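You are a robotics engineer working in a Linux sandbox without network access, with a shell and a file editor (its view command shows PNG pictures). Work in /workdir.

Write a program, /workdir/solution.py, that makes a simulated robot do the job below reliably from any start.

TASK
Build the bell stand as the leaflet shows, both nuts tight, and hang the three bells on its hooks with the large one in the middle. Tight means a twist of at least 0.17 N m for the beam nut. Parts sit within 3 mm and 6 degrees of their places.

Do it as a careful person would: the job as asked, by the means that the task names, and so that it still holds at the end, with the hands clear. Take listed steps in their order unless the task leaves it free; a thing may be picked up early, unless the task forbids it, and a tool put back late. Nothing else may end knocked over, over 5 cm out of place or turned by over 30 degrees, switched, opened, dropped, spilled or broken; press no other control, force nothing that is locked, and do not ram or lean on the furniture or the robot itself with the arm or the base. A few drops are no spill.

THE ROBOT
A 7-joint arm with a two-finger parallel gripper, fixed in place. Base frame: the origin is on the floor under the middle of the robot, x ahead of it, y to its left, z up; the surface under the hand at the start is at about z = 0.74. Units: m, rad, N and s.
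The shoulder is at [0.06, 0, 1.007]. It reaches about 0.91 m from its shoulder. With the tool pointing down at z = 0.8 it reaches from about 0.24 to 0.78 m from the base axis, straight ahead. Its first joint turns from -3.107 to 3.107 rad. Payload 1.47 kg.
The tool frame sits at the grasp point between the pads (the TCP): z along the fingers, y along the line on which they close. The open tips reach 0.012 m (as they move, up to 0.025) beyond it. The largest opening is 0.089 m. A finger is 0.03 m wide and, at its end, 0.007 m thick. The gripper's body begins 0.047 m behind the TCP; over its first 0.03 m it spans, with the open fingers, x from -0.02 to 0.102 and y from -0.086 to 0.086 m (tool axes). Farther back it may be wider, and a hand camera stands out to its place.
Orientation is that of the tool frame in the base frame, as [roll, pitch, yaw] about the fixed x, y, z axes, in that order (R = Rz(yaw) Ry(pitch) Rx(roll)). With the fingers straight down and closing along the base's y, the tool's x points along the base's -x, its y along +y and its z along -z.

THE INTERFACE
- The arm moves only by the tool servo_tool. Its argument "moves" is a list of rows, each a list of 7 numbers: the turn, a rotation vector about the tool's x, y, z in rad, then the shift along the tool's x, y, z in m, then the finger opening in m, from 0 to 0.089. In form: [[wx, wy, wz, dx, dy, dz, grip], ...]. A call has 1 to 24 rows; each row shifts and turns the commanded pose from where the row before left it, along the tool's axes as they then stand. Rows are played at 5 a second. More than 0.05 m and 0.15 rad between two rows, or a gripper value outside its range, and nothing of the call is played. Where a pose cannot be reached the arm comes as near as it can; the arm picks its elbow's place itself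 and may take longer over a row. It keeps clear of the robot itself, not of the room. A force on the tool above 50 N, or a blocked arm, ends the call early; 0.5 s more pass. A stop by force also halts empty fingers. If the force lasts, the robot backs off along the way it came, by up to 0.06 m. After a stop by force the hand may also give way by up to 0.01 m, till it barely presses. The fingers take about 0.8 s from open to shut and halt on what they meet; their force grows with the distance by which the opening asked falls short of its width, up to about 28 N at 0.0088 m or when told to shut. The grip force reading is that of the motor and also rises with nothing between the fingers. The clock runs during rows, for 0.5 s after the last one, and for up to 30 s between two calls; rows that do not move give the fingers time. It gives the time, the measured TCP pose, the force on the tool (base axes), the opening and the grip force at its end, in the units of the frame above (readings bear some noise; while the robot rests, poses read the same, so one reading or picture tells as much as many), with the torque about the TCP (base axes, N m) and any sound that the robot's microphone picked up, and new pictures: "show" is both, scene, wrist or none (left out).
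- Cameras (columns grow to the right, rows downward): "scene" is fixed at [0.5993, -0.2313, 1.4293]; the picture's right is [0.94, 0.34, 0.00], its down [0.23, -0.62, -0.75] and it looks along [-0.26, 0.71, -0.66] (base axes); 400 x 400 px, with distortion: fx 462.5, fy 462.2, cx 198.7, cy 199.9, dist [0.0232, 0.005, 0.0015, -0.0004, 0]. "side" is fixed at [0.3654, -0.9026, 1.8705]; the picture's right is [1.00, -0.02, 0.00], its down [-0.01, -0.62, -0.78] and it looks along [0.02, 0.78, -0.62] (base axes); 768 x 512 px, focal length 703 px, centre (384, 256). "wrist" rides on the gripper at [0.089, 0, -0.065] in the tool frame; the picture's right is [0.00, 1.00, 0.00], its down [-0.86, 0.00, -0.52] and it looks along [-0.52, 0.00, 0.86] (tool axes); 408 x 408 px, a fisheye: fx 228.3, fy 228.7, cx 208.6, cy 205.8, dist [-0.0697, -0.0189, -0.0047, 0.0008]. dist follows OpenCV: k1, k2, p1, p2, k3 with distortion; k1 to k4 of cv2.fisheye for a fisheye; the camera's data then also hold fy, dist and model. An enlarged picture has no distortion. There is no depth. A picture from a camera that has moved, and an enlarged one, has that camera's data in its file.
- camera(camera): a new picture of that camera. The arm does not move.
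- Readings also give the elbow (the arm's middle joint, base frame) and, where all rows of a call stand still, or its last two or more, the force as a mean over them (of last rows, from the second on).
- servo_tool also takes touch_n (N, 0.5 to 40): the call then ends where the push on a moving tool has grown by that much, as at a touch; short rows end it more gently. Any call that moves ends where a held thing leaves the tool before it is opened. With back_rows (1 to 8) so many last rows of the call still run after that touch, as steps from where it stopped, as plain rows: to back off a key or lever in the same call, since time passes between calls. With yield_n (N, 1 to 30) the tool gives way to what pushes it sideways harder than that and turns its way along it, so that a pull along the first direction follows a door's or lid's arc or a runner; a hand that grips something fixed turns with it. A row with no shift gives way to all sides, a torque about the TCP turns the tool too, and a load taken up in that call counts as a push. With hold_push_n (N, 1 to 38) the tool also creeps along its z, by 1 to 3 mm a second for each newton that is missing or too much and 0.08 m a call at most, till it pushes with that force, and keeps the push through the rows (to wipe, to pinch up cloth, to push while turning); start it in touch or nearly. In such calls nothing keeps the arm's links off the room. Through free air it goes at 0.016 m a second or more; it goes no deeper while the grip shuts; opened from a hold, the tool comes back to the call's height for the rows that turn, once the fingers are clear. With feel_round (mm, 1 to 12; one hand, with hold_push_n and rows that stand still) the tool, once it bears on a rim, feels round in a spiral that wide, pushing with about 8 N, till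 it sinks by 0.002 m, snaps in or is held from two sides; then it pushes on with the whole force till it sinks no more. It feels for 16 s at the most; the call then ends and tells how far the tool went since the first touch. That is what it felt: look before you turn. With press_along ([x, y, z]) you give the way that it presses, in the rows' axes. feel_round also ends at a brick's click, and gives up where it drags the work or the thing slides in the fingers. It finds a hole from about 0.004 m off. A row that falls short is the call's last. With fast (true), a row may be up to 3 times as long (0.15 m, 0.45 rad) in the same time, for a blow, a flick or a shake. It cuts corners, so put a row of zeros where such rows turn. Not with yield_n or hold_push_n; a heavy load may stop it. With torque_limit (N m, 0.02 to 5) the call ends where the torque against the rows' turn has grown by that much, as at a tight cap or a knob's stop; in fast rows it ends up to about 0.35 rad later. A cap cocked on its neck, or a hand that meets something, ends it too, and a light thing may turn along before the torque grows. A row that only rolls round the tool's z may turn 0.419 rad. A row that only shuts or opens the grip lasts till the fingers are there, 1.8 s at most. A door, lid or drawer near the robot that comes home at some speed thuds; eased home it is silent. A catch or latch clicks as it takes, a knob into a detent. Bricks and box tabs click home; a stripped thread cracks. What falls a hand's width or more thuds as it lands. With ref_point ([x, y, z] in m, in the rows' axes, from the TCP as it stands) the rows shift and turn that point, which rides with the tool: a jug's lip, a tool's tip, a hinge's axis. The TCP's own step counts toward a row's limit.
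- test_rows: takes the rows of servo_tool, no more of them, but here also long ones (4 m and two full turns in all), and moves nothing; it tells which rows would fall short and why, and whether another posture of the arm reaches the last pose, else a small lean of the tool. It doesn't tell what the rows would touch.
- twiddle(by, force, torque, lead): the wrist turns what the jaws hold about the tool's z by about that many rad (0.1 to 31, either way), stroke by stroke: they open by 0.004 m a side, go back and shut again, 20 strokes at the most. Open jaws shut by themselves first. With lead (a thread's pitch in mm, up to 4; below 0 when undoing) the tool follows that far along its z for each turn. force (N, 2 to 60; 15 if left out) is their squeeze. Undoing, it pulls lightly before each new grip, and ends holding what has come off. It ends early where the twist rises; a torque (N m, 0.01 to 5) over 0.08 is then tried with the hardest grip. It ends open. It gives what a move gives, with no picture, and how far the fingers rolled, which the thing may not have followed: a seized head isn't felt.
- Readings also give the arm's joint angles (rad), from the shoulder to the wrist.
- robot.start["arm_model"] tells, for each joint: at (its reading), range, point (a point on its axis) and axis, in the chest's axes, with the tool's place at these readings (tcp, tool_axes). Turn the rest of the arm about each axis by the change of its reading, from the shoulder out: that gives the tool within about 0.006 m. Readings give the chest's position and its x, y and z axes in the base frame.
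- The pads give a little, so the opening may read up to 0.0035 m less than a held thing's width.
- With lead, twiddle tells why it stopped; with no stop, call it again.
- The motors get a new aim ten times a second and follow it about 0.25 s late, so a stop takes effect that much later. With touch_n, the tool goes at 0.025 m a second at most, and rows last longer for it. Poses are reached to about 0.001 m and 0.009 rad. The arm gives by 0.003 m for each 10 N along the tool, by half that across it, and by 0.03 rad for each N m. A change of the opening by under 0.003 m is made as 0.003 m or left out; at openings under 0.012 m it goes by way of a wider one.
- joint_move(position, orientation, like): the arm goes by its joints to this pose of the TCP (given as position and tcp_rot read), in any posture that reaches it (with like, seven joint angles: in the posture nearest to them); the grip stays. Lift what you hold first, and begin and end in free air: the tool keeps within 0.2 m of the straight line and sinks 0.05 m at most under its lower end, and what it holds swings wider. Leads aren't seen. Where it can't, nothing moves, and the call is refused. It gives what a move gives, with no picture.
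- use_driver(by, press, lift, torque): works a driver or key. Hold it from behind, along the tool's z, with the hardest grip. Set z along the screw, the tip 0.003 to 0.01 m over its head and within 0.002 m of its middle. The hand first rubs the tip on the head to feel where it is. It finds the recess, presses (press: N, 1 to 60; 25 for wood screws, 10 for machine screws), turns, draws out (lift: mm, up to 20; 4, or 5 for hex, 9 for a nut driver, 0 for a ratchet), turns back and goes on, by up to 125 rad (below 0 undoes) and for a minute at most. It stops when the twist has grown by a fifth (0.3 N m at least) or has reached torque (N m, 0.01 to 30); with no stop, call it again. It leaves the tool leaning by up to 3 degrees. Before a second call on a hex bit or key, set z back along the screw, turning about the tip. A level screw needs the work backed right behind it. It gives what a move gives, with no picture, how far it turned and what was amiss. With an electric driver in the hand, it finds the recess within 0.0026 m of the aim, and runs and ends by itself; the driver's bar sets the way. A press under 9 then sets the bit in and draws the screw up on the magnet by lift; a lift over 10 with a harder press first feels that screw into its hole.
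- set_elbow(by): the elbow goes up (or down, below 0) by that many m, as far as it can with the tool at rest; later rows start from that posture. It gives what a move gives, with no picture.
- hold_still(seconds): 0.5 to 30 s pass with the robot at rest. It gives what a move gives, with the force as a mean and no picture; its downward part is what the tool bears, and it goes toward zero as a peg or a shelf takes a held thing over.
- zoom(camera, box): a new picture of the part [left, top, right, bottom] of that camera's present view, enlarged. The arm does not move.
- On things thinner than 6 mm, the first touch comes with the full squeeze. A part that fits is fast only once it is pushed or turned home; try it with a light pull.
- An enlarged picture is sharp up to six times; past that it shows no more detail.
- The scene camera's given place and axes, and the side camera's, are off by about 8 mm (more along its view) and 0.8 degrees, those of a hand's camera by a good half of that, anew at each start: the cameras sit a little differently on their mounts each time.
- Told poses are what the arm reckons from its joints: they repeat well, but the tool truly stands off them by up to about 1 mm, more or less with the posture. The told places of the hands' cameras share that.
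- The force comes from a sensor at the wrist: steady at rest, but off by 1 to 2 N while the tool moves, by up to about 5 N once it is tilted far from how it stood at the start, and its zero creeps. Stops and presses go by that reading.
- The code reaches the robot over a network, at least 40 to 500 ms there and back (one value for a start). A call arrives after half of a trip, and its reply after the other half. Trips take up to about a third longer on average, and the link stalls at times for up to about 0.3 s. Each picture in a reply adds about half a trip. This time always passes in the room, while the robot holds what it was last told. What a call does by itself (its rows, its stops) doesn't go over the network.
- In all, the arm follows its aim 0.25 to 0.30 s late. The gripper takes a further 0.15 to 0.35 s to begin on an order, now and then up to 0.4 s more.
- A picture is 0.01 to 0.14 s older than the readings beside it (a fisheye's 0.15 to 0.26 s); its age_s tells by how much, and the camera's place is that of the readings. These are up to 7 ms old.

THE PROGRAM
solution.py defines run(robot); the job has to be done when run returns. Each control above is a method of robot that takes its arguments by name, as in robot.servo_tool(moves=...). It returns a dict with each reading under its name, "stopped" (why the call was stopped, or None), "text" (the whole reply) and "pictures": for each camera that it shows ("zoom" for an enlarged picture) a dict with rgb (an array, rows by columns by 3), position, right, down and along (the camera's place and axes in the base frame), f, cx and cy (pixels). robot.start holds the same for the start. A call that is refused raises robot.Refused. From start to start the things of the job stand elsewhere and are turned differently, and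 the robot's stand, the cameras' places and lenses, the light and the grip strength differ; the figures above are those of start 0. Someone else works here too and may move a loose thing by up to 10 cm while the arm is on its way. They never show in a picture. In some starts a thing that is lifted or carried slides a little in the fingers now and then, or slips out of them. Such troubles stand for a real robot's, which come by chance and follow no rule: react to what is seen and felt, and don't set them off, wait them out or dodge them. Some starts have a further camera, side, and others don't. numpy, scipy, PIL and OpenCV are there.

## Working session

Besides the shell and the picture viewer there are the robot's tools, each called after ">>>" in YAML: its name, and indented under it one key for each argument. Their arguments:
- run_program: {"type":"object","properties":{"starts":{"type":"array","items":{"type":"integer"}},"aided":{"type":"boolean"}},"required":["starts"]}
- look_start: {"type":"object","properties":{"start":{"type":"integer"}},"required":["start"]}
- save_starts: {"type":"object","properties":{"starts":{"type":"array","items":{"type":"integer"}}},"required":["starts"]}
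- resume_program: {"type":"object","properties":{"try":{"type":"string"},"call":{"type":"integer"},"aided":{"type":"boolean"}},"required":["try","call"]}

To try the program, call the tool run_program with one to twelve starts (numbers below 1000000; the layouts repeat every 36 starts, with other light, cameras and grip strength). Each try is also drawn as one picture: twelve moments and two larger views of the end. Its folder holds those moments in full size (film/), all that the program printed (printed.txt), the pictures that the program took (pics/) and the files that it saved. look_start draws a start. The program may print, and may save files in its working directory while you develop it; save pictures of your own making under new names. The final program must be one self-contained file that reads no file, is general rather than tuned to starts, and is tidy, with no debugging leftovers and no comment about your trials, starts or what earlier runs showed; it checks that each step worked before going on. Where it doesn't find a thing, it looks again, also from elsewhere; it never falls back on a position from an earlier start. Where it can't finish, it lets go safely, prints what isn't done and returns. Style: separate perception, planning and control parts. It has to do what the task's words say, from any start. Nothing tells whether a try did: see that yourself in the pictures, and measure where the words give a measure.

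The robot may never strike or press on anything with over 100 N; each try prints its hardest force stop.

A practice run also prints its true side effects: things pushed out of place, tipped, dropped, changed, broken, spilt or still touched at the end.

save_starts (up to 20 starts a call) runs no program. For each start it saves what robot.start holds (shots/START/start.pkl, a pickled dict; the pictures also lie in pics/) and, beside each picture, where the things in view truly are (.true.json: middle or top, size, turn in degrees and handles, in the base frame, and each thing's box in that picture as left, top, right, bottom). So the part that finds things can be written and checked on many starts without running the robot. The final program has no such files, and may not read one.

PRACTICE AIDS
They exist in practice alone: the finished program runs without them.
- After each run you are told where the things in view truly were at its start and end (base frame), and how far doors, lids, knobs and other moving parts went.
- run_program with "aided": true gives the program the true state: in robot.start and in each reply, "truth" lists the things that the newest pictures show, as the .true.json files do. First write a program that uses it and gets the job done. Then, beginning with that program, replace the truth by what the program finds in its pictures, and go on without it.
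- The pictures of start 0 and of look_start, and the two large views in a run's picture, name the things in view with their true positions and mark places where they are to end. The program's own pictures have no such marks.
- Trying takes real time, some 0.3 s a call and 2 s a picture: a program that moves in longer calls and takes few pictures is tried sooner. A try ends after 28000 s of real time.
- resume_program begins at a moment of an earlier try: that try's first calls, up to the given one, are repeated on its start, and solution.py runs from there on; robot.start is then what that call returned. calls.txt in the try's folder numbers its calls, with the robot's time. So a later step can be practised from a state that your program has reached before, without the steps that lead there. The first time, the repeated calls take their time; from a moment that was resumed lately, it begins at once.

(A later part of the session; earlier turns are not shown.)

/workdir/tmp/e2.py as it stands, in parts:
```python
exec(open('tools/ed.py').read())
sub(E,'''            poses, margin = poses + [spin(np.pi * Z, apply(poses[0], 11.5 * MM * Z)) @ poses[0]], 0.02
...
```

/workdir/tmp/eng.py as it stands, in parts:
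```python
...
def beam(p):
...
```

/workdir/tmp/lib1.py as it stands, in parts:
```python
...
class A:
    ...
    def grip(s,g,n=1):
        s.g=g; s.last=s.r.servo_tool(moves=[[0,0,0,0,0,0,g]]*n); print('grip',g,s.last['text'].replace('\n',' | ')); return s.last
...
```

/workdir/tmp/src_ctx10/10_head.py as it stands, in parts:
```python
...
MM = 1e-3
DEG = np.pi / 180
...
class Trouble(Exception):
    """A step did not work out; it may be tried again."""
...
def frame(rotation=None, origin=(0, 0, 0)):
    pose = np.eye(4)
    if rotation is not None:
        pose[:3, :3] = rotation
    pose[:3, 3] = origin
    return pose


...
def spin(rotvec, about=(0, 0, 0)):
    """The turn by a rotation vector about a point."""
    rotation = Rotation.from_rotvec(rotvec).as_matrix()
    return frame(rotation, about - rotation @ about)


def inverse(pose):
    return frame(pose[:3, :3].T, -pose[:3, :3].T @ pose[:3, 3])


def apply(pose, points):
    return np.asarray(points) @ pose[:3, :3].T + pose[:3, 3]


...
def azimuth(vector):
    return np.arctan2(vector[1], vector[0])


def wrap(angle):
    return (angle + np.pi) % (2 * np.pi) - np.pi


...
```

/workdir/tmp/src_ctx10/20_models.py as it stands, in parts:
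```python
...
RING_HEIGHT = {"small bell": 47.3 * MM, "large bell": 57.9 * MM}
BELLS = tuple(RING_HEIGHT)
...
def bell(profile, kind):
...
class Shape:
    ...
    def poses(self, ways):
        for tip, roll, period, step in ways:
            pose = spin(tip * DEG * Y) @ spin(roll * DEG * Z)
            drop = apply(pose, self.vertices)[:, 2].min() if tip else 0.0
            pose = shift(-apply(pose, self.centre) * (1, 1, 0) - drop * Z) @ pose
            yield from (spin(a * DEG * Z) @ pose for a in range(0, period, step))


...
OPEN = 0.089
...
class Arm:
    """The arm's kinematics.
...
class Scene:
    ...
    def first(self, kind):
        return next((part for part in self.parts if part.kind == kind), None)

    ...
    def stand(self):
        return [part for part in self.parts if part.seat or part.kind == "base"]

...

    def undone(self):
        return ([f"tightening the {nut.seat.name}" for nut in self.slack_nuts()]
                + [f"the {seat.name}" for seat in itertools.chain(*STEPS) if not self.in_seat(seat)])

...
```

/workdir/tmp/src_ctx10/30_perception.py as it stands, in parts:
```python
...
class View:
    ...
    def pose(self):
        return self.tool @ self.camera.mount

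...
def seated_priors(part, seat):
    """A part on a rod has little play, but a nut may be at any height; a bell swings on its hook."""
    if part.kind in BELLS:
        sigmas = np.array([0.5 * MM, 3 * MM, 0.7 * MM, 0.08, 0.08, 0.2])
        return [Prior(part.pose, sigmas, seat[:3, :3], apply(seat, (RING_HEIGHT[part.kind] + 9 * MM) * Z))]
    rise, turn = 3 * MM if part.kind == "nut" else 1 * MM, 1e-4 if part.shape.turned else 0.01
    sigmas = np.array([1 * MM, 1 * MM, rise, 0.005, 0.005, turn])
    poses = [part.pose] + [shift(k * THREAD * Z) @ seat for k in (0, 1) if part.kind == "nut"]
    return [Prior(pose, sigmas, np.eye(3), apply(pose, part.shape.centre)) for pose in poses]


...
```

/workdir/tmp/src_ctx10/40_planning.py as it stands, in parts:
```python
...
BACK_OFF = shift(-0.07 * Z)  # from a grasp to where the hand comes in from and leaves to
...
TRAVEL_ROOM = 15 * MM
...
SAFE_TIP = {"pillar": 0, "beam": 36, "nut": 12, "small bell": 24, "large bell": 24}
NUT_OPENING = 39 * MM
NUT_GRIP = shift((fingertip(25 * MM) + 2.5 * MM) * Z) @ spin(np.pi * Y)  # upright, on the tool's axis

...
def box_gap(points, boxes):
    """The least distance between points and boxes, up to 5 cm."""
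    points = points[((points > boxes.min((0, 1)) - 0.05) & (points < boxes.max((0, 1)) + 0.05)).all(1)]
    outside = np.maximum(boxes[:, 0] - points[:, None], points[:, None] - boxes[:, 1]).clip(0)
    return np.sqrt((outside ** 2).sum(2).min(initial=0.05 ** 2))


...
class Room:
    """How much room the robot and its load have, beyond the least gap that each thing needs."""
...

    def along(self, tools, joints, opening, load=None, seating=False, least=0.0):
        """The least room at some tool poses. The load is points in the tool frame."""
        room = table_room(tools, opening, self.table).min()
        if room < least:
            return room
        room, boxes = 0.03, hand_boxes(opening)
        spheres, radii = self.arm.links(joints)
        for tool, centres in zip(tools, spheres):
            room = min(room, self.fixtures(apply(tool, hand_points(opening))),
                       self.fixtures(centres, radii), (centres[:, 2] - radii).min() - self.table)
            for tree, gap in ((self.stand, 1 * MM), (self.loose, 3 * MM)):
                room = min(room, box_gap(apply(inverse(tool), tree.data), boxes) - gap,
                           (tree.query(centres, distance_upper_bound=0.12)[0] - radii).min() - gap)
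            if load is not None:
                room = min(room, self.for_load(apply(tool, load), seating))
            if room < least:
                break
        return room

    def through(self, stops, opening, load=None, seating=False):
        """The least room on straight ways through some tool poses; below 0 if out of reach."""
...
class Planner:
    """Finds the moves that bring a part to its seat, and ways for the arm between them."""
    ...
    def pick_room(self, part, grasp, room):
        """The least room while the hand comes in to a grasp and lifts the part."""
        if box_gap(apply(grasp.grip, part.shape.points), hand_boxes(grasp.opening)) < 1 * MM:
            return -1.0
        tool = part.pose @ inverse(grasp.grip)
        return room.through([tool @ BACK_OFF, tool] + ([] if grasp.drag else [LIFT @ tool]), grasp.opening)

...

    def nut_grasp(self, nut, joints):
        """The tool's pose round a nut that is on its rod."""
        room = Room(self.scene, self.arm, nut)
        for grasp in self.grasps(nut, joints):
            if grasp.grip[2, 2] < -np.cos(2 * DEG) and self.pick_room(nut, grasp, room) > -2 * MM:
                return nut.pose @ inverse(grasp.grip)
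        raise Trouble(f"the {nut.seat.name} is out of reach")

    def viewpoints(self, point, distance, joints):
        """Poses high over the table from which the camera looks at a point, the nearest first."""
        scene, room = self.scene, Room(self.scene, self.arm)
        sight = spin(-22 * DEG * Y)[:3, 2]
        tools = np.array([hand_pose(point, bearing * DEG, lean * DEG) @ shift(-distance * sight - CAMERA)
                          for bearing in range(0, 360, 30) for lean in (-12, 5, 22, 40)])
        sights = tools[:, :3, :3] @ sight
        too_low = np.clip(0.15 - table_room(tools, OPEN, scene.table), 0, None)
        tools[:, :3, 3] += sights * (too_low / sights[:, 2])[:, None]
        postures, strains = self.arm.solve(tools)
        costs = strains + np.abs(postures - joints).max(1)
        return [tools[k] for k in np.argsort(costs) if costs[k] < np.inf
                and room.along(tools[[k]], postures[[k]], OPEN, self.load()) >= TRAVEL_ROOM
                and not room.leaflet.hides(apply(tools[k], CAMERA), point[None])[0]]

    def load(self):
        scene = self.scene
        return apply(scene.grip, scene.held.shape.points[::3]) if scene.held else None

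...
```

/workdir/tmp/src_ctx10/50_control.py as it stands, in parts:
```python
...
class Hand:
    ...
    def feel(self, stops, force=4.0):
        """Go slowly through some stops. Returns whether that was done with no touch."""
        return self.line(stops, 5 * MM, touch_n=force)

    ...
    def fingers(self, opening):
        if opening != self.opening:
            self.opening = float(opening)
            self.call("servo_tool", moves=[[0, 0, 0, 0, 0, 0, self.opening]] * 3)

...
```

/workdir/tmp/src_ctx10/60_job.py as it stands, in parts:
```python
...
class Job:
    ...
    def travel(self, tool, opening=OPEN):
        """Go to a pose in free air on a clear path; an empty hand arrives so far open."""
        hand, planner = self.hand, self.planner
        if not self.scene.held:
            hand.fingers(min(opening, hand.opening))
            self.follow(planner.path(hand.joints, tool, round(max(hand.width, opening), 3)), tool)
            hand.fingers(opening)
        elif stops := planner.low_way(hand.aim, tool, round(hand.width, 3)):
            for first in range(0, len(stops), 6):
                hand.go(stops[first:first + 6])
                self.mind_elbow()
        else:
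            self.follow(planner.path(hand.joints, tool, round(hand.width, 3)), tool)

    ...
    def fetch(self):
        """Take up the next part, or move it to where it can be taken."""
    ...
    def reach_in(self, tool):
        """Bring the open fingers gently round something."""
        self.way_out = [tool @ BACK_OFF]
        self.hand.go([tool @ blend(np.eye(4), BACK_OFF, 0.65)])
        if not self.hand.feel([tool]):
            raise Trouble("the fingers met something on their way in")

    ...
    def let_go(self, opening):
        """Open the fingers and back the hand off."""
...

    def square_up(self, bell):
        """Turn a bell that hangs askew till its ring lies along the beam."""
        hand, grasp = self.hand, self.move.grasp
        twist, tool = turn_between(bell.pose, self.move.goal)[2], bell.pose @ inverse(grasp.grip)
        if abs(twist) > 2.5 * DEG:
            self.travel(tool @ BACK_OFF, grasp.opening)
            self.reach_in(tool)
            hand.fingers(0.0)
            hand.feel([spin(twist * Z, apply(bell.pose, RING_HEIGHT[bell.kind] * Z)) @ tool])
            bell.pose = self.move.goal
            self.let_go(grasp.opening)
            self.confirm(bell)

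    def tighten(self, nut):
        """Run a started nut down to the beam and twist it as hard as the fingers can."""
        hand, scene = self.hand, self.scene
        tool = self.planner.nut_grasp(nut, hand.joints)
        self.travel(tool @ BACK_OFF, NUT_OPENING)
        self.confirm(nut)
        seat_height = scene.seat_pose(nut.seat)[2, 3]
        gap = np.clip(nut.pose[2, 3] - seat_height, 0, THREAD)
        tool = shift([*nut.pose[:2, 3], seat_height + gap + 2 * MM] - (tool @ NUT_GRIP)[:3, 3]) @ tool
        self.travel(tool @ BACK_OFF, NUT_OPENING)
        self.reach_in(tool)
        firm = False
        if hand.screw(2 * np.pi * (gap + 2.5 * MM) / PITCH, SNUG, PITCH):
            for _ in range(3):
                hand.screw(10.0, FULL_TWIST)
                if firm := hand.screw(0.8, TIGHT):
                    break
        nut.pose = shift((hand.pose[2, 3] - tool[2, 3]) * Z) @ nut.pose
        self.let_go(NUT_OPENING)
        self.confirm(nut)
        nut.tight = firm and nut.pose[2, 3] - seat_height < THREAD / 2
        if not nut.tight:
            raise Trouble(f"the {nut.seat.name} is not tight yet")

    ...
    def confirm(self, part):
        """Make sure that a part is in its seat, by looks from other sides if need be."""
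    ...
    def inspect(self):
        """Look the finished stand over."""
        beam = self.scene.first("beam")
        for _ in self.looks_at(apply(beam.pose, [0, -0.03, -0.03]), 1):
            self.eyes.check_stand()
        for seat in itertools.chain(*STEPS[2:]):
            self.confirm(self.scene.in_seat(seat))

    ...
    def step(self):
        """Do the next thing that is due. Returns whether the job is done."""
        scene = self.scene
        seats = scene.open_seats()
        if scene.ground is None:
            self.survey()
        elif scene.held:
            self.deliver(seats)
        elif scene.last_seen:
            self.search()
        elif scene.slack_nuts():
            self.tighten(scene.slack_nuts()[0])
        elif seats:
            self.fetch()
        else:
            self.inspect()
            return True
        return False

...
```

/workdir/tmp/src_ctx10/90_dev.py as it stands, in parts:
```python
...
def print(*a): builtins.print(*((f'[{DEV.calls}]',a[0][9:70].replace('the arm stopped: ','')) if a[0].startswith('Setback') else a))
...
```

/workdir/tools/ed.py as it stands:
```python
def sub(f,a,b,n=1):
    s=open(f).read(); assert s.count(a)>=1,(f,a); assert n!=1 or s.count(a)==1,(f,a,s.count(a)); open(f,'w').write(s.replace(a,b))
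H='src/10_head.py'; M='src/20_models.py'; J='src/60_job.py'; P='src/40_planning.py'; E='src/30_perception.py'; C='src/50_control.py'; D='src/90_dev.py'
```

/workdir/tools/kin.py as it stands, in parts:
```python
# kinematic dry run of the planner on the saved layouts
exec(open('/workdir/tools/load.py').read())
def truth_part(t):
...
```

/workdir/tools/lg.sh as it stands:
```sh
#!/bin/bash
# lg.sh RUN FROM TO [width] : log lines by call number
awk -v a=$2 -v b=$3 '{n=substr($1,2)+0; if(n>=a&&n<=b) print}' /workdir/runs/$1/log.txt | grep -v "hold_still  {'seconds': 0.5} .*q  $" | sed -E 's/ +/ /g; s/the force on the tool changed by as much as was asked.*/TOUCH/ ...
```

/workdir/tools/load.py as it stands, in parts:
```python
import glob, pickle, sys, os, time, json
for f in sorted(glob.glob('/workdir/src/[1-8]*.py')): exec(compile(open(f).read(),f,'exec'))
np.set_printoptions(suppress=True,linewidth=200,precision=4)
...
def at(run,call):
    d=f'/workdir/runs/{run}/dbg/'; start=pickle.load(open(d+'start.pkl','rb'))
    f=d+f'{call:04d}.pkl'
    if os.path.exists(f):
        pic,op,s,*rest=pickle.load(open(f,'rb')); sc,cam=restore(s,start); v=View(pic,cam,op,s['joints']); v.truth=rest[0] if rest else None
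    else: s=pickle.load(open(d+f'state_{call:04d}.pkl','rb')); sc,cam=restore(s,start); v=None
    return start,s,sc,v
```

```bash
cd /workdir; sed -n '/^class Part/,/^def leaflet/p' src/20_models.py | head -50; cat > tmp/e3.py <<'EOF'
exec(open('tools/ed.py').read())
sub(P,'''    """The least distance between points and boxes, up to 5 cm."""
    points = points[((points > boxes.min((0, 1)) - 0.05) & (points < boxes.max((0, 1)) + 0.05)).all(1)]
    outside = np.maximum(boxes[:, 0] - points[:, None], points[:, None] - boxes[:, 1]).clip(0)
    return np.sqrt((outside ** 2).sum(2).min(initial=0.05 ** 2))
''','''    """The least distance between points and boxes, up to 5 cm; below 0, how deep one is inside."""
    points = points[((points > boxes.min((0, 1)) - 0.05) & (points < boxes.max((0, 1)) + 0.05)).all(1)]
    outside = np.maximum(boxes[:, 0] - points[:, None], points[:, None] - boxes[:, 1])
    gap = np.sqrt((outside.clip(0) ** 2).sum(2).min(initial=0.05 ** 2))
    return gap if gap > 0 else outside.max(2).min()
''')
sub(P,'''seating=False, least=0.0):
        """The least room at some tool poses. The load is points in the tool frame."""''','''seating=False, least=-2 * MM):
        """The least room at some tool poses, or the first that is under least.

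        The load is points in the tool frame.
        """''')
sub(P,'''    def nut_grasp(self, nut, joints):
        """The tool's pose round a nut that is on its rod."""
        room = Room(self.scene, self.arm, nut)
        for grasp in self.grasps(nut, joints):
            if grasp.grip[2, 2] < -np.cos(2 * DEG) and self.pick_room(nut, grasp, room) > -2 * MM:
                return nut.pose @ inverse(grasp.grip)
        raise Trouble(f"the {nut.seat.name} is out of reach")
''','''    def grasp_in_seat(self, part, joints):
        """The tool's pose round the ring of a hanging bell, or in line with a nut on its rod."""
        room = Room(self.scene, self.arm, part)
        grasps = [grasp for grasp in self.grasps(part, joints)
                  if part.kind in BELLS or grasp.grip[2, 2] < -np.cos(2 * DEG)]
        for least, grasp in itertools.product((0, -2 * MM), grasps):
            if self.pick_room(part, grasp, room) > least:
                return part.pose @ inverse(grasp.grip)
        raise Trouble(f"the {part.seat.name} is out of reach")
''')
sub(P,'''                and room.along(tools[[k]], postures[[k]], OPEN, self.load()) >= TRAVEL_ROOM
''','''                and all(room.along(tools[[k]], postures[[k]], opening, self.load()) >= TRAVEL_ROOM
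                        for opening in (OPEN, OPEN / 2, 0.0))
''')
sub(P,'''NUT_OPENING = 39 * MM
''','''NUT_OPENING, RING_OPENING = 39 * MM, 40 * MM
''')
sub(J,'''round(max(hand.width, opening), 3)), tool)''','''round(hand.width, 3)), tool)''')
sub(J,'''        if part.kind in BELLS:
            self.square_up(part)
''','')
s=open(J).read(); a=s.index('    def square_up'); b=s.index('    def tighten')
s=s[:a]+'''    def square_up(self, bell):
        """Turn a bell that hangs askew till its ring lies along the beam."""
        hand, scene = self.hand, self.scene
        bell.corrections += 1
        self.travel(self.planner.grasp_in_seat(bell, hand.joints) @ BACK_OFF, RING_OPENING)
        self.confirm(bell)
        tool = self.planner.grasp_in_seat(bell, hand.joints)
        turn = spin(-scene.twist(bell) * Z, apply(bell.pose, RING_HEIGHT[bell.kind] * Z))
        self.travel(tool @ BACK_OFF, RING_OPENING)
        self.reach_in(tool)
        hand.fingers(0.0)
        hand.feel([turn @ tool])
        bell.pose = turn @ bell.pose
        self.let_go(RING_OPENING)
        self.confirm(bell)

'''+s[b:]
open(J,'w').write(s)
sub(J,'self.planner.nut_grasp(nut, hand.joints)','self.planner.grasp_in_seat(nut, hand.joints)')
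sub(J,'''        elif seats:
            self.fetch()
        else:
            self.inspect()
            return True
''','''        elif scene.askew_bells():
            self.square_up(scene.askew_bells()[0])
        elif seats:
            self.fetch()
        else:
            self.inspect()
            return not scene.askew_bells()
''')
sub(M,'''    def undone(self):''','''    def twist(self, bell):
        """How far a hanging bell's ring is turned out of line with the beam."""
        return wrap(2 * (azimuth(bell.pose[:3, 0]) - azimuth(self.first("beam").pose[:3, 0]))) / 2

    def askew_bells(self):
        return [part for part in self.stand()
                if part.kind in BELLS and abs(self.twist(part)) > 2.5 * DEG and part.corrections < 3]

    def undone(self):''')
EOF
python3 tmp/e3.py; grep -n "nut_grasp" -r src tools exp | head; cat tools/kin2.py | head -60
```

```text
class Part:
    """One thing of the kit: loose, held, or in its seat on the stand."""

    def __init__(self, kind, pose, shape=None, members=None):
        self.kind, self.pose, self.shape = kind, pose, shape or SHAPES[kind]
        self.members = members or [self]
        self.seat, self.tight = None, False
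        self.examined = False  # whether its pose comes from several sides at once

    @property
    def centre(self):
        return apply(self.pose, self.shape.centre)

    @property
    def points(self):
        return apply(self.pose, self.shape.points)

    @property
    def tip(self):
        return angle_between(Z, self.pose[:3, 2])

    @property
    def upright(self):
        return self.tip < 20 * DEG

    @property
    def lies_plainly(self):
        """Whether it stands, or lies on its side in the usual way."""
        return min(abs(self.tip - tip) for tip in self.shape.tips[:2]) < 5 * DEG

    @property
    def bottom(self):
        """The height at which it rests."""
        return self.pose[2, 3] if self.tip < 2 * DEG else apply(self.pose, self.shape.vertices)[:, 2].min()


class Solid:
    """A convex body, as the planes of its faces."""

    def __init__(self, corners):
        planes = np.unique(ConvexHull(corners).equations.round(6), axis=0)
        self.normals, self.offsets = planes[:, :3], planes[:, 3]

    def distance(self, points):
        """A lower bound of each point's distance from the body."""
        return (points @ self.normals.T + self.offsets).max(-1)

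    def hides(self, eye, points):
        """Whether the body is in the line of sight from the eye to each point."""
        start, rate = self.normals @ eye + self.offsets, (points - eye) @ self.normals.T
exec(open('/workdir/tools/kin.py').read().split("def dry(")[0])
def dry(st,sc,draw=None):
    arm=Arm(st); pl=Planner(sc,arm); q=arm.home.copy(); out=[]; T=time.time(); tot=np.zeros(2)
    for step in STEPS:
        while True:
            seats=[x for x in step if not sc.in_seat(x)]
            if not seats: break
            parts=[p for p in sc.loose() if p.kind in {x.kind for x in seats}]
            try:
                part,mv=pl.next_move(parts,seats,q) or 1/0; tool=part.pose@inverse(mv.grasp.grip)
                pl.path(q,tool@BACK_OFF,mv.grasp.opening); stops=pl.way_to_goal(part,mv); info=''
                if not mv.grasp.drag:
                    sc.held,sc.grip=part,mv.grasp.grip
                    w=pl.low_way(LIFT@tool,stops[0],round(mv.grasp.width,3))
                    if w is None: pl.path(arm.solve([LIFT@tool])[0][0],stops[0],round(mv.grasp.width,3)); info='NOLOW'
                    else:
                        ps=[Part(part.kind,x@sc.grip) for x in straight_way([LIFT@tool]+w,0.005,1)]; h=np.array([p.points[:,2].min()-sc.table for p in ps]); c=np.array([p.centre for p in ps]); ds=np.linalg.norm(np.diff(c,axis=0),axis=1)
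                        info=f'{ds.sum()*100:.0f}/{ds[h[1:]>.04].sum()*100:.0f}'; tot+=(ds.sum(),ds[h[1:]>.04].sum())
                    sc.held=None
            except Trouble as e:
                out.append(f'!!!FAIL {seats[0].kind} {e}'); return out,time.time()-T
            out.append(f"{part.kind[:2]}{'D' if mv.grasp.drag else ''}{'' if mv.seat else 'T'}:{info}")
            part.pose=mv.goal if mv.seat else pl.at_rest(mv.goal); part.seat=mv.seat; q=arm.solve([stops[-1]@BACK_OFF])[0][0]
            if len(out)>20: return out+['!!!LOOP'],0
    return out+[str(tot.round(2))],time.time()-T
for s in map(int,sys.argv[1:]):
    st,sc=layout(s); o,t=dry(st,sc); print(s,' '.join(o),round(t),flush=True)
```

```bash
cd /workdir; export OPENBLAS_NUM_THREADS=1; cat > tmp/e4.py <<'EOF'
exec(open('tools/ed.py').read())
sub(M,'''        self.examined = False  # whether its pose comes from several sides at once
''','''        self.examined = False  # whether its pose comes from several sides at once
        self.corrections = 0  # how often it has been turned in its seat
''')
EOF
python3 tmp/e4.py; cat > tmp/t6.py <<'EOF'
exec(open('tools/load.py').read())
for r in sorted(glob.glob('runs/033_*')):
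    c=int(sorted(glob.glob(r+'/dbg/state_*'))[-1][-8:-4])
    start,s,sc,v=at(r[5:],c); arm=Arm(start); arm.offsets=s['offsets']; pl=Planner(sc,arm); j=s['joints']; t=time.time(); out=[]
    base=sc.first('base')
    for p,d in [(base.centre-0.03*Z,.33),(apply(base.pose,[0,.07,.02]),.22),(apply(base.pose,[0,-.07,.02]),.22)]+[(x.centre,.22) for x in sc.stand()[1:]]:
        out.append(len(pl.viewpoints(p,d,j)))
    g=[]
    for p in sc.stand():
        if p.kind in BELLS or p.kind=='nut':
            tool=pl.grasp_in_seat(p,j); room=Room(sc,arm,p); g.append(round(room.through([tool@BACK_OFF,tool],.04)*1e3,1).item())
    print(r,out,g,[round(sc.twist(p)/DEG,1).item() for p in sc.stand() if p.kind in BELLS],round(time.time()-t,1))
EOF
python3 tmp/t6.py & (python3 tools/kin2.py 0 1 2 3 4 5 6 7 8 9 10 11 12 13 14 15 16 17 18 19 20 21 22 23 24 25 > tmp/k.txt; cut -c1-150 tmp/k.txt); wait
```

```text
runs/033_start83 [35, 15, 22, 36, 42, 33, 42, 42, 28, 25, 38] [4.5, 3.3, 5.3, 9.6, 2.4] [0.5, 0.1, 0.1] 1.4
runs/033_start84 [40, 25, 13, 40, 42, 36, 37, 42, 41, 41, 40] [5.0, 4.7, 10.2, 2.9, 4.8] [0.3, -0.3, 0.5] 1.5
runs/033_start85 [32, 18, 7, 37, 39, 28, 41, 35, 38, 25, 36] [-0.3, 3.8, 2.5, 8.5, 3.8] [8.0, -0.5, -1.1] 1.5
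runs/033_start86 [35, 16, 1, 40, 35, 38, 39, 40, 38, 37, 37] [3.7, 4.0, 3.1, 2.8, 2.3] [-0.1, -0.1, -0.0] 1.3
runs/033_start87 [40, 12, 23, 42, 37, 40, 41, 36, 39, 41, 39] [3.5, 3.2, 2.4, 2.6, 5.1] [1.0, -0.0, -0.9] 1.4
runs/033_start88 [39, 14, 5, 42, 39, 40, 35, 37, 42, 42, 37] [4.0, 3.1, 3.3, 3.0, 6.7] [0.4, -0.2, -0.7] 1.5
runs/033_start89 [31, 16, 4, 36, 37, 35, 38, 28, 36, 25, 37] [2.5, 3.1, 4.2, 8.4, 2.9] [-0.3, -0.1, -0.2] 1.3
runs/033_start90 [35, 17, 3, 35, 38, 39, 38, 39, 38, 41, 36] [2.9, 1.9, 2.5, 1.9, 3.2] [-0.0, 0.2, 0.1] 1.4
runs/033_start91 [40, 14, 5, 40, 38, 41, 37, 42, 38, 38, 42] [4.7, 2.9, 3.7, 2.9, 3.1] [-0.7, -0.6, -1.3] 1.5
runs/033_start92 [40, 13, 12, 41, 39, 42, 40, 38, 41, 41, 39] [3.3, 2.9, 2.2, 3.4, 4.1] [0.4, 0.0, 0.3] 1.5
runs/033_start93 [35, 14, 7, 41, 38, 41, 38, 37, 37, 38, 37] [2.6, 3.7, 3.0, 1.9, 2.7] [-0.0, -0.1, 0.9] 1.4
runs/033_start94 [41, 12, 22, 39, 42, 39, 35, 38, 41, 36, 39] [3.6, 3.6, 6.2, 6.2, 5.5] [3.4, 0.9, 0.0] 1.4
0 pi:38/18 pi:37/17 be:55/19 nuT:16/0 nu:42/24 nuT:3/0 nuT:5/0 nu:29/19 sm:24/5 la:24/4 sm:27/5 [2.99 1.11] 7
1 pi:41/17 pi:72/19 be:47/31 nuT:17/0 nu:50/37 nuT:35/0 nu:36/34 sm:46/38 la:58/31 sm:37/14 [4.38 2.22] 9
2 pi:31/17 pi:62/17 be:53/20 nuT:13/0 nu:28/19 nuT:2/0 nuT:5/0 nu:47/35 la:29/17 sm:13/8 sm:8/5 [2.89 1.39] 8
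3 pi:31/18 pi:37/17 be:43/18 nuT:17/0 nu:54/22 nuT:17/0 nu:32/20 la:22/4 sm:53/5 sm:47/5 [3.53 1.09] 6
4 pi:45/18 pi:35/17 be:50/29 nuT:20/0 nu:53/35 nuT:9/1 nuT:5/0 nu:24/19 sm:12/10 la:33/18 sm:13/8 [2.97 1.56] 8
5 pi:46/17 pi:27/17 be:58/22 nuT:15/0 nu:49/25 nuT:27/0 nuT:3/0 nu:35/19 sm:29/13 la:30/18 sm:22/8 [3.4  1.38] 7
6 pi:42/17 pi:30/17 be:51/24 nuT:NOLOW nu:44/30 nuT:11/0 nu:27/19 sm:36/24 la:29/17 sm:13/7 [2.83 1.54] 6
7 pi:38/16 pi:29/18 be:40/19 nuT:5/0 nu:43/41 nuT:32/21 nuT:3/0 nu:24/22 sm:46/5 la:53/4 sm:41/14 [3.53 1.61] 10
8 pi:31/18 pi:84/18 be:53/24 nuT:4/0 nu:32/19 nuT:12/0 nu:32/24 la:30/7 sm:26/24 sm:25/10 [3.29 1.43] 7
9 pi:34/18 pi:57/18 be:68/17 nuT:15/0 nu:42/20 nuT:6/0 nu:42/30 sm:28/5 la:17/4 sm:27/5 [3.36 1.17] 6
10 pi:35/17 pi:38/17 be:49/17 nuT:5/0 nu:33/24 nuT:18/0 nuT:11/0 nu:56/26 sm:67/40 sm:48/41 la:78/46 [4.36 2.29] 8
11 pi:33/17 pi:47/18 beDT: be:42/17 nuT:3/0 nuT:NOLOW nu:36/28 nuDT: nuT:15/0 nu:34/23 la:57/42 sm:53/14 sm:60/37 [3.81 1.97] 9
12 pi:41/17 pi:57/17 be:54/19 nuT:6/0 nu:40/25 nuDT: nuT:2/0 nu:38/22 sm:84/47 la:81/49 sm:48/42 [4.52 2.39] 10
13 pi:31/17 pi:30/18 beDT: be:48/22 nuT:28/0 nuT:28/13 nu:30/25 nuT:9/0 nuT:17/0 nu:29/19 la:39/24 sm:8/6 sm:32/7 [3.3 1.5] 12
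14 pi:71/18 pi:27/17 be:51/20 nuT:14/0 nu:57/43 nuT:17/0 nu:31/21 la:18/16 sm:16/5 sm:30/10 [3.31 1.5 ] 7
15 pi:36/17 pi:54/17 be:55/30 nuT:9/0 nu:36/21 nuT:6/0 nuT:5/0 nu:39/26 sm:13/5 la:49/43 sm:38/31 [3.38 1.89] 8
16 pi:43/18 pi:41/18 be:41/24 nuT:16/0 nu:70/35 nuT:48/22 nuT:NOLOW nu:27/19 sm:43/27 la:43/18 sm:15/5 [3.87 1.84] 8
17 pi:24/18 pi:36/17 be:48/23 nuT:22/0 nu:60/24 nuT:5/0 nu:36/23 sm:26/11 la:23/7 sm:40/7 [3.19 1.3 ] 7
18 pi:47/17 pi:22/18 be:60/32 nuT:6/0 nu:43/38 nuT:16/0 nu:26/19 sm:24/22 la:32/8 sm:20/5 [2.95 1.58] 8
19 pi:52/24 pi:50/18 be:49/29 nuT:9/0 nu:58/30 nuT:14/0 nu:35/20 sm:13/9 la:15/12 sm:25/9 [3.18 1.5 ] 7
20 pi:42/18 pi:51/19 be:44/26 nuT:6/0 nuT:3/0 nu:45/25 nuT:30/0 nuT:3/0 nu:33/20 sm:41/20 la:39/17 sm:19/11 [3.54 1.56] 14
21 pi:35/18 pi:35/17 be:45/22 nuT:19/0 nu:76/37 nuT:7/0 nuT:23/19 nu:27/25 sm:52/26 la:24/8 sm:29/12 [3.72 1.84] 13
22 pi:37/18 pi:49/17 be:43/17 nuT:13/0 nu:38/23 nuT:71/57 nu:26/20 sm:62/43 sm:60/43 la:64/48 [4.63 2.85] 9
23 pi:27/18 pi:55/17 be:71/46 nuT:13/0 nu:38/20 nuT:12/0 nu:91/44 sm:33/5 la:24/4 sm:27/9 [3.89 1.63] 7
24 pi:41/17 pi:30/18 beDT: be:52/22 nuT:9/0 nu:56/25 nuT:28/0 nuT:NOLOW nu:24/19 sm:53/5 sm:24/14 la:54/17 [3.72 1.36] 9
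25 pi:26/17 pi:27/17 beDT: be:35/22 nuT:2/0 nuT:25/14 nu:25/20 nuT:24/0 nuT:12/0 nu:68/48 sm:38/26 la:56/18 sm:43/15 [3.81 1.96] 13
```

```bash
cd /workdir; export OPENBLAS_NUM_THREADS=1; head -12 tools/kin.py | cut -c1-200; mkdir -p tmp/old; sed 's#/workdir/src/#/workdir/tmp/src_ctx10/#' tools/load.py > tmp/old/load.py; sed 's#/workdir/tools/load.py#/workdir/tmp/old/load.py#; s#/workdir/src/#/workdir/tmp/src_ctx10/#' tools/kin.py > tmp/old/kin.py; sed 's#/workdir/tools/kin.py#/workdir/tmp/old/kin.py#' tools/kin2.py > tmp/old/kin2.py; python3 tmp/old/kin2.py 6 11 16 24 | cut -c1-150
```

```text
# kinematic dry run of the planner on the saved layouts
exec(open('/workdir/tools/load.py').read())
def truth_part(t):
    n=t['name']; kind={'bell stand base':'base','hook beam':'beam','brass pillar':'pillar','beam nut':'nut'}.get(n,n)
    if kind not in SHAPES: return None
    sh=SHAPES[kind]; R=spin(t['yaw']*DEG*Z)@spin(t['tilt']*DEG*(Y if NUTY else X))
    return Part(kind,shift(np.array(t['centre'])-apply(R,sh.centre))@R)
NUTY=True
def layout(s):
    st=pickle.load(open(f'/workdir/shots/{s}/start.pkl','rb')); things={}
    for f in glob.glob(f'/workdir/shots/{s}/pics/*.true.json'):
        for t in json.load(open(f))['things']: things[(t['name'],tuple(t['centre']))]=t
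6 pi:42/17 pi:30/17 be:51/24 nuT:NOLOW nu:44/30 nuT:11/0 nu:27/19 sm:36/24 la:29/17 sm:13/7 [2.83 1.54] 6
11 pi:33/17 pi:47/18 beDT: be:42/17 nuT:3/0 nuT:NOLOW nu:36/28 nuDT: nuT:15/0 nu:34/23 la:57/42 sm:53/14 sm:60/37 [3.81 1.97] 10
16 pi:43/18 pi:41/18 be:41/24 nuT:16/0 nu:70/35 nuT:48/22 nuT:NOLOW nu:27/19 sm:43/27 la:43/18 sm:15/5 [3.87 1.84] 8
24 pi:41/17 pi:30/18 beDT: be:52/22 nuT:9/0 nu:56/25 nuT:28/0 nuT:NOLOW nu:24/19 sm:53/5 sm:24/14 la:54/17 [3.72 1.36] 8
```

```bash
cd /workdir; cat > tools/bumps.py <<'EOF'
import glob,re,sys,numpy as np
for r in sorted(sum((glob.glob('runs/'+g) for g in sys.argv[1:]),[])):
    for l in open(r+'/log.txt'):
        m=re.match(r'\[(\d+) \d+s\]\s+(joint_move|servo_tool|hold_still)(.*?) F \[(.*?)\] T .* w ([\d.]+) ([\d.]+)',l)
        if not m or 'hold_push' in m.group(3): continue
        F=np.array(eval(m.group(4))); held=float(m.group(6))>5 and float(m.group(5))>.002
        if 'touch' in m.group(3) and 'changed by' not in l and np.linalg.norm(F)<9: continue
        lim=4 if m.group(2)=='joint_move' and not held else 9
        if np.linalg.norm(F)>lim and m.group(2)!='hold_still': print(r[5:],m.group(1),m.group(2),m.group(3)[:22],F,m.group(5),m.group(6))
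EOF
python3 tools/bumps.py '02[5679]_*' '030_*' '033_*' | head -60
```

```text
027_start52 251 joint_move    [0.4027, 0.5314, 0. [-1.7  3.7 -1.1] 0.0393 0.1
030_start73 122 servo_tool  12  [0.3991, 0.0296,  [ 1.6  0.9 17. ] 0.0208 27.8
030_start73 142 servo_tool  6  [0.3865, 0.0833, 0 [  3.9 -10.6  -2.4] 0.0187 27.5
030_start75 478 servo_tool  6  [0.2821, 0.4157, 0 [ 4.3  0.1 12.5] 0.0036 17.6
033_start85 594 joint_move    [0.2494, 0.5186, 0. [2.5 2.9 9.4] 0.0403 1.7
033_start92 216 servo_tool  5 {'touch_n': 12.0} [ [-1.2 -1.4 11.5] 0.0049 26.5
```

```bash
cd /workdir; tools/lg.sh 030_start73 104 156 200 | sed -E 's/\[[0-9.,]{30,}\]//' | cut -c1-190; echo; tools/lg.sh 030_start75 470 484 200 | sed -E 's/\[[0-9.,]{30,}\]//'| cut -c1-190; echo; tools/lg.sh 033_start92 208 220 200 | sed -E 's/\[[0-9.,]{30,}\]//'| cut -c1-190;  echo; tools/lg.sh 027_start52 246 254 200 | sed -E 's/\[[0-9.,]{30,}\]//'| cut -c1-190
```

```text
[104 164s] servo_tool 10 [0.4157,0.2248,1.0149] F [0.6,0.0,-2.8] T [-0.07,0.04,-0.03] w 0.0185 27.6 q 
[106 165s] LOW  0.7s
[107 170s] servo_tool 17 [0.3983,0.2469,0.8839] F [0.5,-0.2,-2.5] T [0.0,0.0,-0.02] w 0.0185 28.3 q 
[108 173s] servo_tool 12 [0.363,0.2783,0.8439] F [0.4,0.0,-2.5] T [0.04,0.0,-0.02] w 0.0185 28.4 q 
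[109 176s] servo_tool 12 [0.3397,0.3009,0.8229] F [0.5,0.2,-2.6] T [0.03,0.03,-0.03] w 0.0185 27.8 q 
[110 179s] servo_tool 12 [0.3201,0.3066,0.8167] F [0.7,0.8,-2.1] T [-0.01,0.11,-0.03] w 0.0185 27.6 q 
[111 182s] servo_tool 9 [0.3509,0.2814,0.8293] F [0.5,0.2,-2.3] T [0.04,0.1,-0.02] w 0.0185 28.6 q 
[112 185s] servo_tool 13 [0.3969,0.2566,1.005] F [0.5,-0.2,-2.7] T [0.1,0.1,-0.01] w 0.0185 27.7 q 
[114 186s] LOW  0.5s
[115 189s] servo_tool 12 [0.3735,0.189,0.8497] F [0.0,-0.4,-2.4] T [0.02,-0.01,0.0] w 0.0179 27.6 q 
[116 191s] servo_tool 7 [0.3582,0.1136,0.8517] F [0.1,-0.3,-2.8] T [0.0,0.03,0.03] w 0.0179 27.7 q [0.59,-0.46,-0.47,2.9,0.53,0.53,-1.61] 
[117 193s] servo_tool 6 [0.3753,0.0595,0.8538] F [0.3,-0.7,-2.3] T [0.01,0.04,0.07] w 0.0179 27.7 q [0.59,-0.58,-0.74,2.98,0.7,0.39,-1.78] 
[118 195s] servo_tool 7 [0.3768,0.0571,0.9859] F [0.3,-0.6,-2.9] T [0.06,0.02,0.07] w 0.0179 27.9 q [0.25,-0.84,-0.4,2.81,0.43,0.85,-1.36] 
[119 196s] hold_still {'seconds': 0.5} [0.3769,0.0572,0.9856] F [0.17,-0.39,-2.98] T [0.04,0.04,0.08] w 0.0179 28.2 q [0.25,-0.84,-0.4,2.81,0.43,0.85,-1.36] 
[120 196s] LOW  0.6s
[121 201s] servo_tool 17 [0.3913,0.0479,0.8492] F [0.1,-0.5,-2.1] T [0.05,0.02,0.05] w 0.0179 28.1 q [0.48,-0.4,-0.6,2.86,0.74,0.52,-1.19] 
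[122 204s] servo_tool 12 [0.3991,0.0296,0.8411] F [1.6,0.9,17.0] T [1.01,-0.15,-0.03] w 0.0208 27.8 q [0.33,-0.29,-0.47,2.79,0.72,0.59,-0.45] 
[123 207s] servo_tool 12 [0.3867,0.0265,0.8374] F [0.2,-0.1,-2.5] T [-0.04,0.02,0.03] w 0.0179 28.2 q 
[124 210s] servo_tool 12 [0.3729,0.0377,0.8276] F [-1.1,-0.9,-0.5] T [0.05,0.15,0.1] w 0.0179 28.3 q 
[125 213s] servo_tool 11 [0.3826,0.0723,0.8847] F [0.2,-0.4,-3.2] T [0.05,0.01,0.01] w 0.0179 28.0 q 
[126 215s] servo_tool 8 [0.3969,0.0913,1.0046] F [0.3,-0.7,-2.3] T [0.07,0.04,0.03] w 0.0179 28.0 q 
[128 216s] EXAMINE base 0.13 4 0.85 [0.4444,0.1732,0.8122] yaw 86.3 tilt 0.0 ERR [-1.6,0.2,-0.8] true yaw 87.0 tilt 0 rel [-0. -0. 79.] 9.9s
[128 216s] LOW [9,12,13,13,13,13,13,13,25] 0.4s
[129 230s] servo_tool 12 [0.4238,0.0857,0.9366] F [0.8,-0.6,-2.9] T [0.08,0.12,0.04] w 0.0179 27.7 q 
[130 232s] servo_tool 8 [0.4448,0.0839,1.0553] F [0.5,-0.7,-2.2] T [0.06,0.07,0.03] w 0.0179 27.8 q 
[132 233s] LOW  0.4s
[133 238s] servo_tool 16 [0.455,0.0677,0.9426] F [0.1,-0.1,-2.1] T [-0.04,0.0,0.0] w 0.0179 28.1 q 
[134 240s] servo_tool 12 [0.4566,0.0591,0.9504] F [0.7,-0.2,-2.1] T [-0.04,0.09,0.05] w 0.0179 27.6 q 
[135 244s] servo_tool 12 [0.4514,0.0592,0.9539] F [0.6,-0.4,-2.4] T [-0.01,0.09,0.04] w 0.0179 28.2 q 
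[136 246s] servo_tool 12 [0.4348,0.0517,0.9478] F [0.0,-0.7,-2.3] T [0.02,0.01,0.01] w 0.0179 27.9 q 
[137 250s] servo_tool 13 [0.4449,0.0419,1.0349] F [0.1,-0.3,-2.8] T [0.02,0.0,0.02] w 0.0179 27.8 q [0.08,-0.25,-0.32,2.2,0.61,1.4,-1.97] 
[138 251s] hold_still {'seconds': 0.5} [0.4449,0.0419,1.0345] F [0.18,-0.42,-2.78] T [0.01,0.03,0.04] w 0.0179 27.8 q [0.08,-0.25,-0.32,2.2,0.61,1.4,-1.97] 
[139 251s] LOW  0.4s
[140 255s] servo_tool 14 [0.4376,0.0451,0.9347] F [-0.1,0.6,-1.5] T [0.13,0.13,0.04] w 0.0179 28.0 q 
[141 257s] servo_tool 7 [0.416,0.0387,0.8922] F [2.4,-2.5,-1.6] T [-0.09,0.04,-0.14] w 0.0185 27.9 q 
[142 259s] servo_tool 6 [0.3865,0.0833,0.8641] F [3.9,-10.6,-2.4] T [-0.76,-0.13,-0.58] w 0.0187 27.5 q 
[143 260s] servo_tool 7 [0.3421,0.1623,0.851] F [0.4,-0.3,-2.2] T [0.11,0.16,-0.01] w 0.0185 28.0 q [0.36,-0.28,0.46,2.74,-0.63,0.78,1.57] 
[144 262s] servo_tool 7 [0.3305,0.2357,0.8535] F [0.1,-0.2,-2.1] T [0.04,0.05,0.01] w 0.0179 27.9 q [0.31,-0.18,0.74,2.64,-0.84,0.82,2.21] 
[145 265s] servo_tool 10 [0.3316,0.2396,1.0349] F [0.5,-0.4,-2.8] T [0.02,0.03,0.01] w 0.0179 28.1 q [0.46,-0.53,0.56,2.42,-0.46,1.16,1.66] 
[146 266s] hold_still {'seconds': 0.5} [0.3317,0.2396,1.0345] F [0.53,-0.51,-2.74] T [0.05,0.05,0.02] w 0.0179 28.2 q [0.46,-0.53,0.56,2.42,-0.46,1.16,1.66] 
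[147 266s] LOW  0.4s
[148 270s] servo_tool 15 [0.3511,0.1955,0.8453] F [0.6,-0.4,-2.4] T [0.05,0.05,-0.02] w 0.0179 28.4 q [0.24,-0.11,0.59,2.55,-0.52,0.88,1.36] 
[149 272s] servo_tool 6 [0.4091,0.1645,0.8262] F [-0.2,-0.2,-1.2] T [0.07,0.08,-0.04] w 0.0179 27.5 q [0.1,0.1,0.41,2.35,-0.22,0.91,0.32] 
[150 274s] servo_tool 8 [0.4798,0.1893,0.8617] F [0.3,0.0,-2.7] T [-0.02,0.04,-0.02] w 0.0179 27.4 q [0.06,0.27,0.4,2.01,-0.14,1.09,0.01] 
[151 278s] servo_tool 13 [0.5226,0.2185,1.0547] F [0.2,0.0,-2.7] T [-0.03,0.03,-0.01] w 0.0179 27.7 q [0.13,0.34,0.4,1.35,-0.13,1.69,0.01] 
[152 278s] hold_still {'seconds': 0.5} [0.5226,0.2184,1.055] F [0.22,-0.04,-2.46] T [-0.02,0.04,-0.01] w 0.0179 28.0 q [0.13,0.34,0.4,1.35,-0.13,1.69,0.01] 
[153 278s] EXAMINE base 0.02 4 0.88 [0.4458,0.1735,0.8122] yaw 87.0 tilt 0.0 ERR [-0.2,0.5,-0.8] true yaw 87.0 tilt 0 rel [-0. -2. 79.] 6.0s
[154 278s] fit pillar held BAD [ 0. 159.]  moved [-0.3 0.1 -0.5] [-0. -0. -0.1] [0.4864,0.1984,1.0285] yaw 29.8 tilt 57.4 ERR [-
[154 278s] ONWARD [0.487 0.374 0.739] cost 3.8 0.2s
[154 278s] LOW  0.3s
[155 289s] servo_tool 12 [0.5356,0.2489,0.9292] F [0.2,0.1,-2.3] T [0.0,0.06,-0.01] w 0.0185 28.0 q [0.32,0.39,0.33,1.66,-0.4,1.31,0.53] 
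[156 291s] servo_tool 8 [0.5451,0.298,0.8631] F [-0.1,-0.2,-2.4] T [0.01,0.04,-0.01] w 0.0185 28.1 q 

[470 1137s] servo_tool 2 [0.4694,0.2442,0.8564] F [0.2,0.1,0.5] T [0.0,0.02,0.01] w 0.04 0.0 q 
[471 1140s] servo_tool 10 {'touch_n': 4.0} [0.4612,0.243,0.8112] F [0.6,0.3,0.6] T [-0.03,0.08,0.02] w 0.04 0.1 q 
[472 1142s] servo_tool 3 [0.4612,0.243,0.8112] F [0.25,0.57,0.36] T [-0.08,0.06,0.02] w 0.0255 20.2 q 
[472 1142s] STEP held ['large bell']
[473 1144s] servo_tool 5 {'touch_n': 12.0} [0.4617,0.2433,0.8315] F [0.3,-0.3,-0.7] T [0.06,0.03,-0.01] w 0.0255 20.3 q 
[475 1145s] fit large bell held [ 0.91 273.5 ] moved [ 0.2 -0.1 -0.1] [ 0.1 -0.3 0. ] [0.4571,0.2432,0.7946] yaw -83.3 tilt 0.6 ERR [0.1,-0.8,-0.4] true yaw -83.0 tilt 0
[475 1145s] LOW  0.5s
[476 1148s] servo_tool 6 [0.4121,0.3088,0.824] F [0.9,-0.3,1.2] T [0.05,0.14,0.01] w 0.0235 20.0 q 
[477 1150s] servo_tool 6 [0.3588,0.3855,0.8452] F [0.5,-0.4,-1.0] T [0.09,0.07,-0.01] w 0.0036 17.3 q 
[478 1152s] servo_tool 6 [0.2821,0.4157,0.8316] F [4.3,0.1,12.5] T [0.03,-0.02,0.02] w 0.0036 17.6 q [0.8,0.31,0.31,2.05,-0.16,0.96,-0.07] 
[479 1153s] servo_tool 4 [0.2661,0.4136,0.8888] F [0.3,-0.2,-1.3] T [0.06,0.04,-0.01] w 0.0036 17.8 q [0.8,0.2,0.34,2.02,-0.1,1.11,-0.09] 
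[480 1154s] hold_still {'seconds': 0.5} [0.2663,0.4138,0.8886] F [0.38,-0.24,-1.22] T [0.05,0.05,-0.01] w 0.0036 17.3 q [0.8,0.2,0.34,2.02,-0.1,1.11,-0.09] 
[481 1154s] scan gone [] missing [] 0.1s
[482 1154s] fit base [ 0.89 241.4 ] [0.89,0.88,0.88] moved [ 0.1 -0.4 -0.3] [-0. -0. 0.5] [0.239,0.3249,0.8124] yaw 163.8 tilt 0.0 ERR [-0.0,-0.1,-0.6] true yaw 164.0 tilt 0
[483 1154s] fit large bell held [ 0.68 131.6 ]  moved [ 0.8 0.8 19.8] [-0.7 3.3 0.3] [0.2638,0.4061,0.8323] yaw -16.8 tilt 3.4 
[483 1154s] ONWARD [0.214 0.481 0.74 ] cost 2.5 0.2s
[483 1154s] LOW [1,1,1,1,1,1,1,2] 0.3s
[484 1159s] servo_tool 8 [0.2294,0.4748,0.8412] F [0.7,-0.1,-1.0] T [0.06,0.1,-0.01] w 0.0036 17.9 q [0.91,0.45,0.36,1.82,-0.17,1.13,0.07] 

[208 326s] joint_move [0.3915,0.4663,0.8968] F [-0.5,0.0,0.4] T [-0.01,-0.07,0.0] w 0.0391 0.1 q [0.94,0.4,0.02,1.72,-0.01,1.02,1.48] 
[209 327s] joint_move [0.3914,0.4663,0.8363] F [-0.2,0.1,0.0] T [-0.03,-0.02,0.01] w 0.0391 0.0 q [0.94,0.48,0.02,1.78,-0.01,0.88,1.48] 
[211 329s] scan gone [] missing [] 0.1s
[212 329s] fit nut [ 0.88 416.3 ] [0.88,0.88,0.88] moved [-0.1 0.4 -0.7] [0. 0. 0.] [0.3908,0.467,0.7559] yaw -22.5 tilt 0.0 ERR [-0.2,0.0,-1.1] true yaw 157.0 tilt 0
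[213 331s] servo_tool 2 [0.3908,0.4672,0.8125] F [-0.2,0.1,0.3] T [-0.04,-0.02,0.01] w 0.0391 0.1 q 
[214 334s] servo_tool 10 {'touch_n': 4.0} [0.3908,0.4669,0.7662] F [0.0,0.3,0.2] T [-0.05,0.01,0.01] w 0.0391 0.1 q 
[215 336s] servo_tool 3 [0.3908,0.4669,0.7664] F [-0.07,0.19,0.32] T [-0.03,-0.01,0.01] w 0.0247 28.0 q 
[215 336s] STEP held ['first nut','second nut']
[216 338s] servo_tool 5 {'touch_n': 12.0} [0.3928,0.47,0.7954] F [-1.2,-1.4,11.5] T [-0.02,0.0,0.0] w 0.0049 26.5 q 
[218 339s] fit nut held [ 0.97 207.4 ] [0.03,0.05,0.07,0.06,0.97] moved [-0.3 -0. 27.4] [ 0.1 -1.7 0.1] [0.393,0.4697,0.7571] yaw -22.4 tilt 1.6 ERR [1.0,-1.3,1.1] true yaw 150.0 tilt 0
[218 339s] ONWARD [0.393 0.47 0.739] cost 2.0 0.2s
[218 339s] LOW [1,2] 0.2s
[219 341s] servo_tool 2 [0.3927,0.4694,0.8131] F [0.3,0.0,0.0] T [-0.02,0.03,0.01] w 0.0 21.1 q stopped in row 2: the held thing left the tool; the commanded pose is now the measured one
[219 341s] raise the arm stopped: stopped in row 2: the held thing left the tool; the commanded pose is now the measured one

[246 557s] servo_tool 4 {'touch_n': 3.0} [0.4584,0.4992,0.7666] F [-1.9,4.1,0.2] T [-0.33,-0.33,-0.27] w 0.0249 28.2 q 
[247 559s] servo_tool 3 [0.4584,0.4992,0.7657] F [-2.19,3.86,-0.28] T [-0.3,-0.28,-0.28] w 0.0393 0.0 q 
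[248 562s] servo_tool 15 {'touch_n': 12.0} [0.4042,0.5308,0.7975] F [-2.7,3.8,-1.4] T [-0.35,-0.36,-0.25] w 0.0393 0.0 q 
[250 564s] fit nut [ 0.93 405.4 ] moved [-1.1 0.7 0.5] [-0. 0. 0.] [0.4739,0.4897,0.7567] yaw -30.9 tilt 0.0 ERR [-0.1,-0.3,-0.3] true yaw 150.0 tilt 0
[250 564s] STEP ['second nut']
[250 564s] PLAN nut [0.474 0.49 0.757] 25 lean 0 -> second nut lean 0 cost 1.9 0.1s
[251 565s] joint_move [0.4027,0.5314,0.8577] F [-1.7,3.7,-1.1] T [-0.32,-0.27,-0.32] w 0.0393 0.1 q [1.33,0.94,-0.0,1.21,-1.02,1.53,2.22] 
[252 567s] joint_move [0.4743,0.4897,0.8374] F [-0.3,-0.3,-0.5] T [0.05,-0.04,0.01] w 0.0393 0.1 q [0.86,0.72,0.01,1.39,-0.0,1.03,1.4] 
[254 568s] scan gone [] missing [] 0.1s
```

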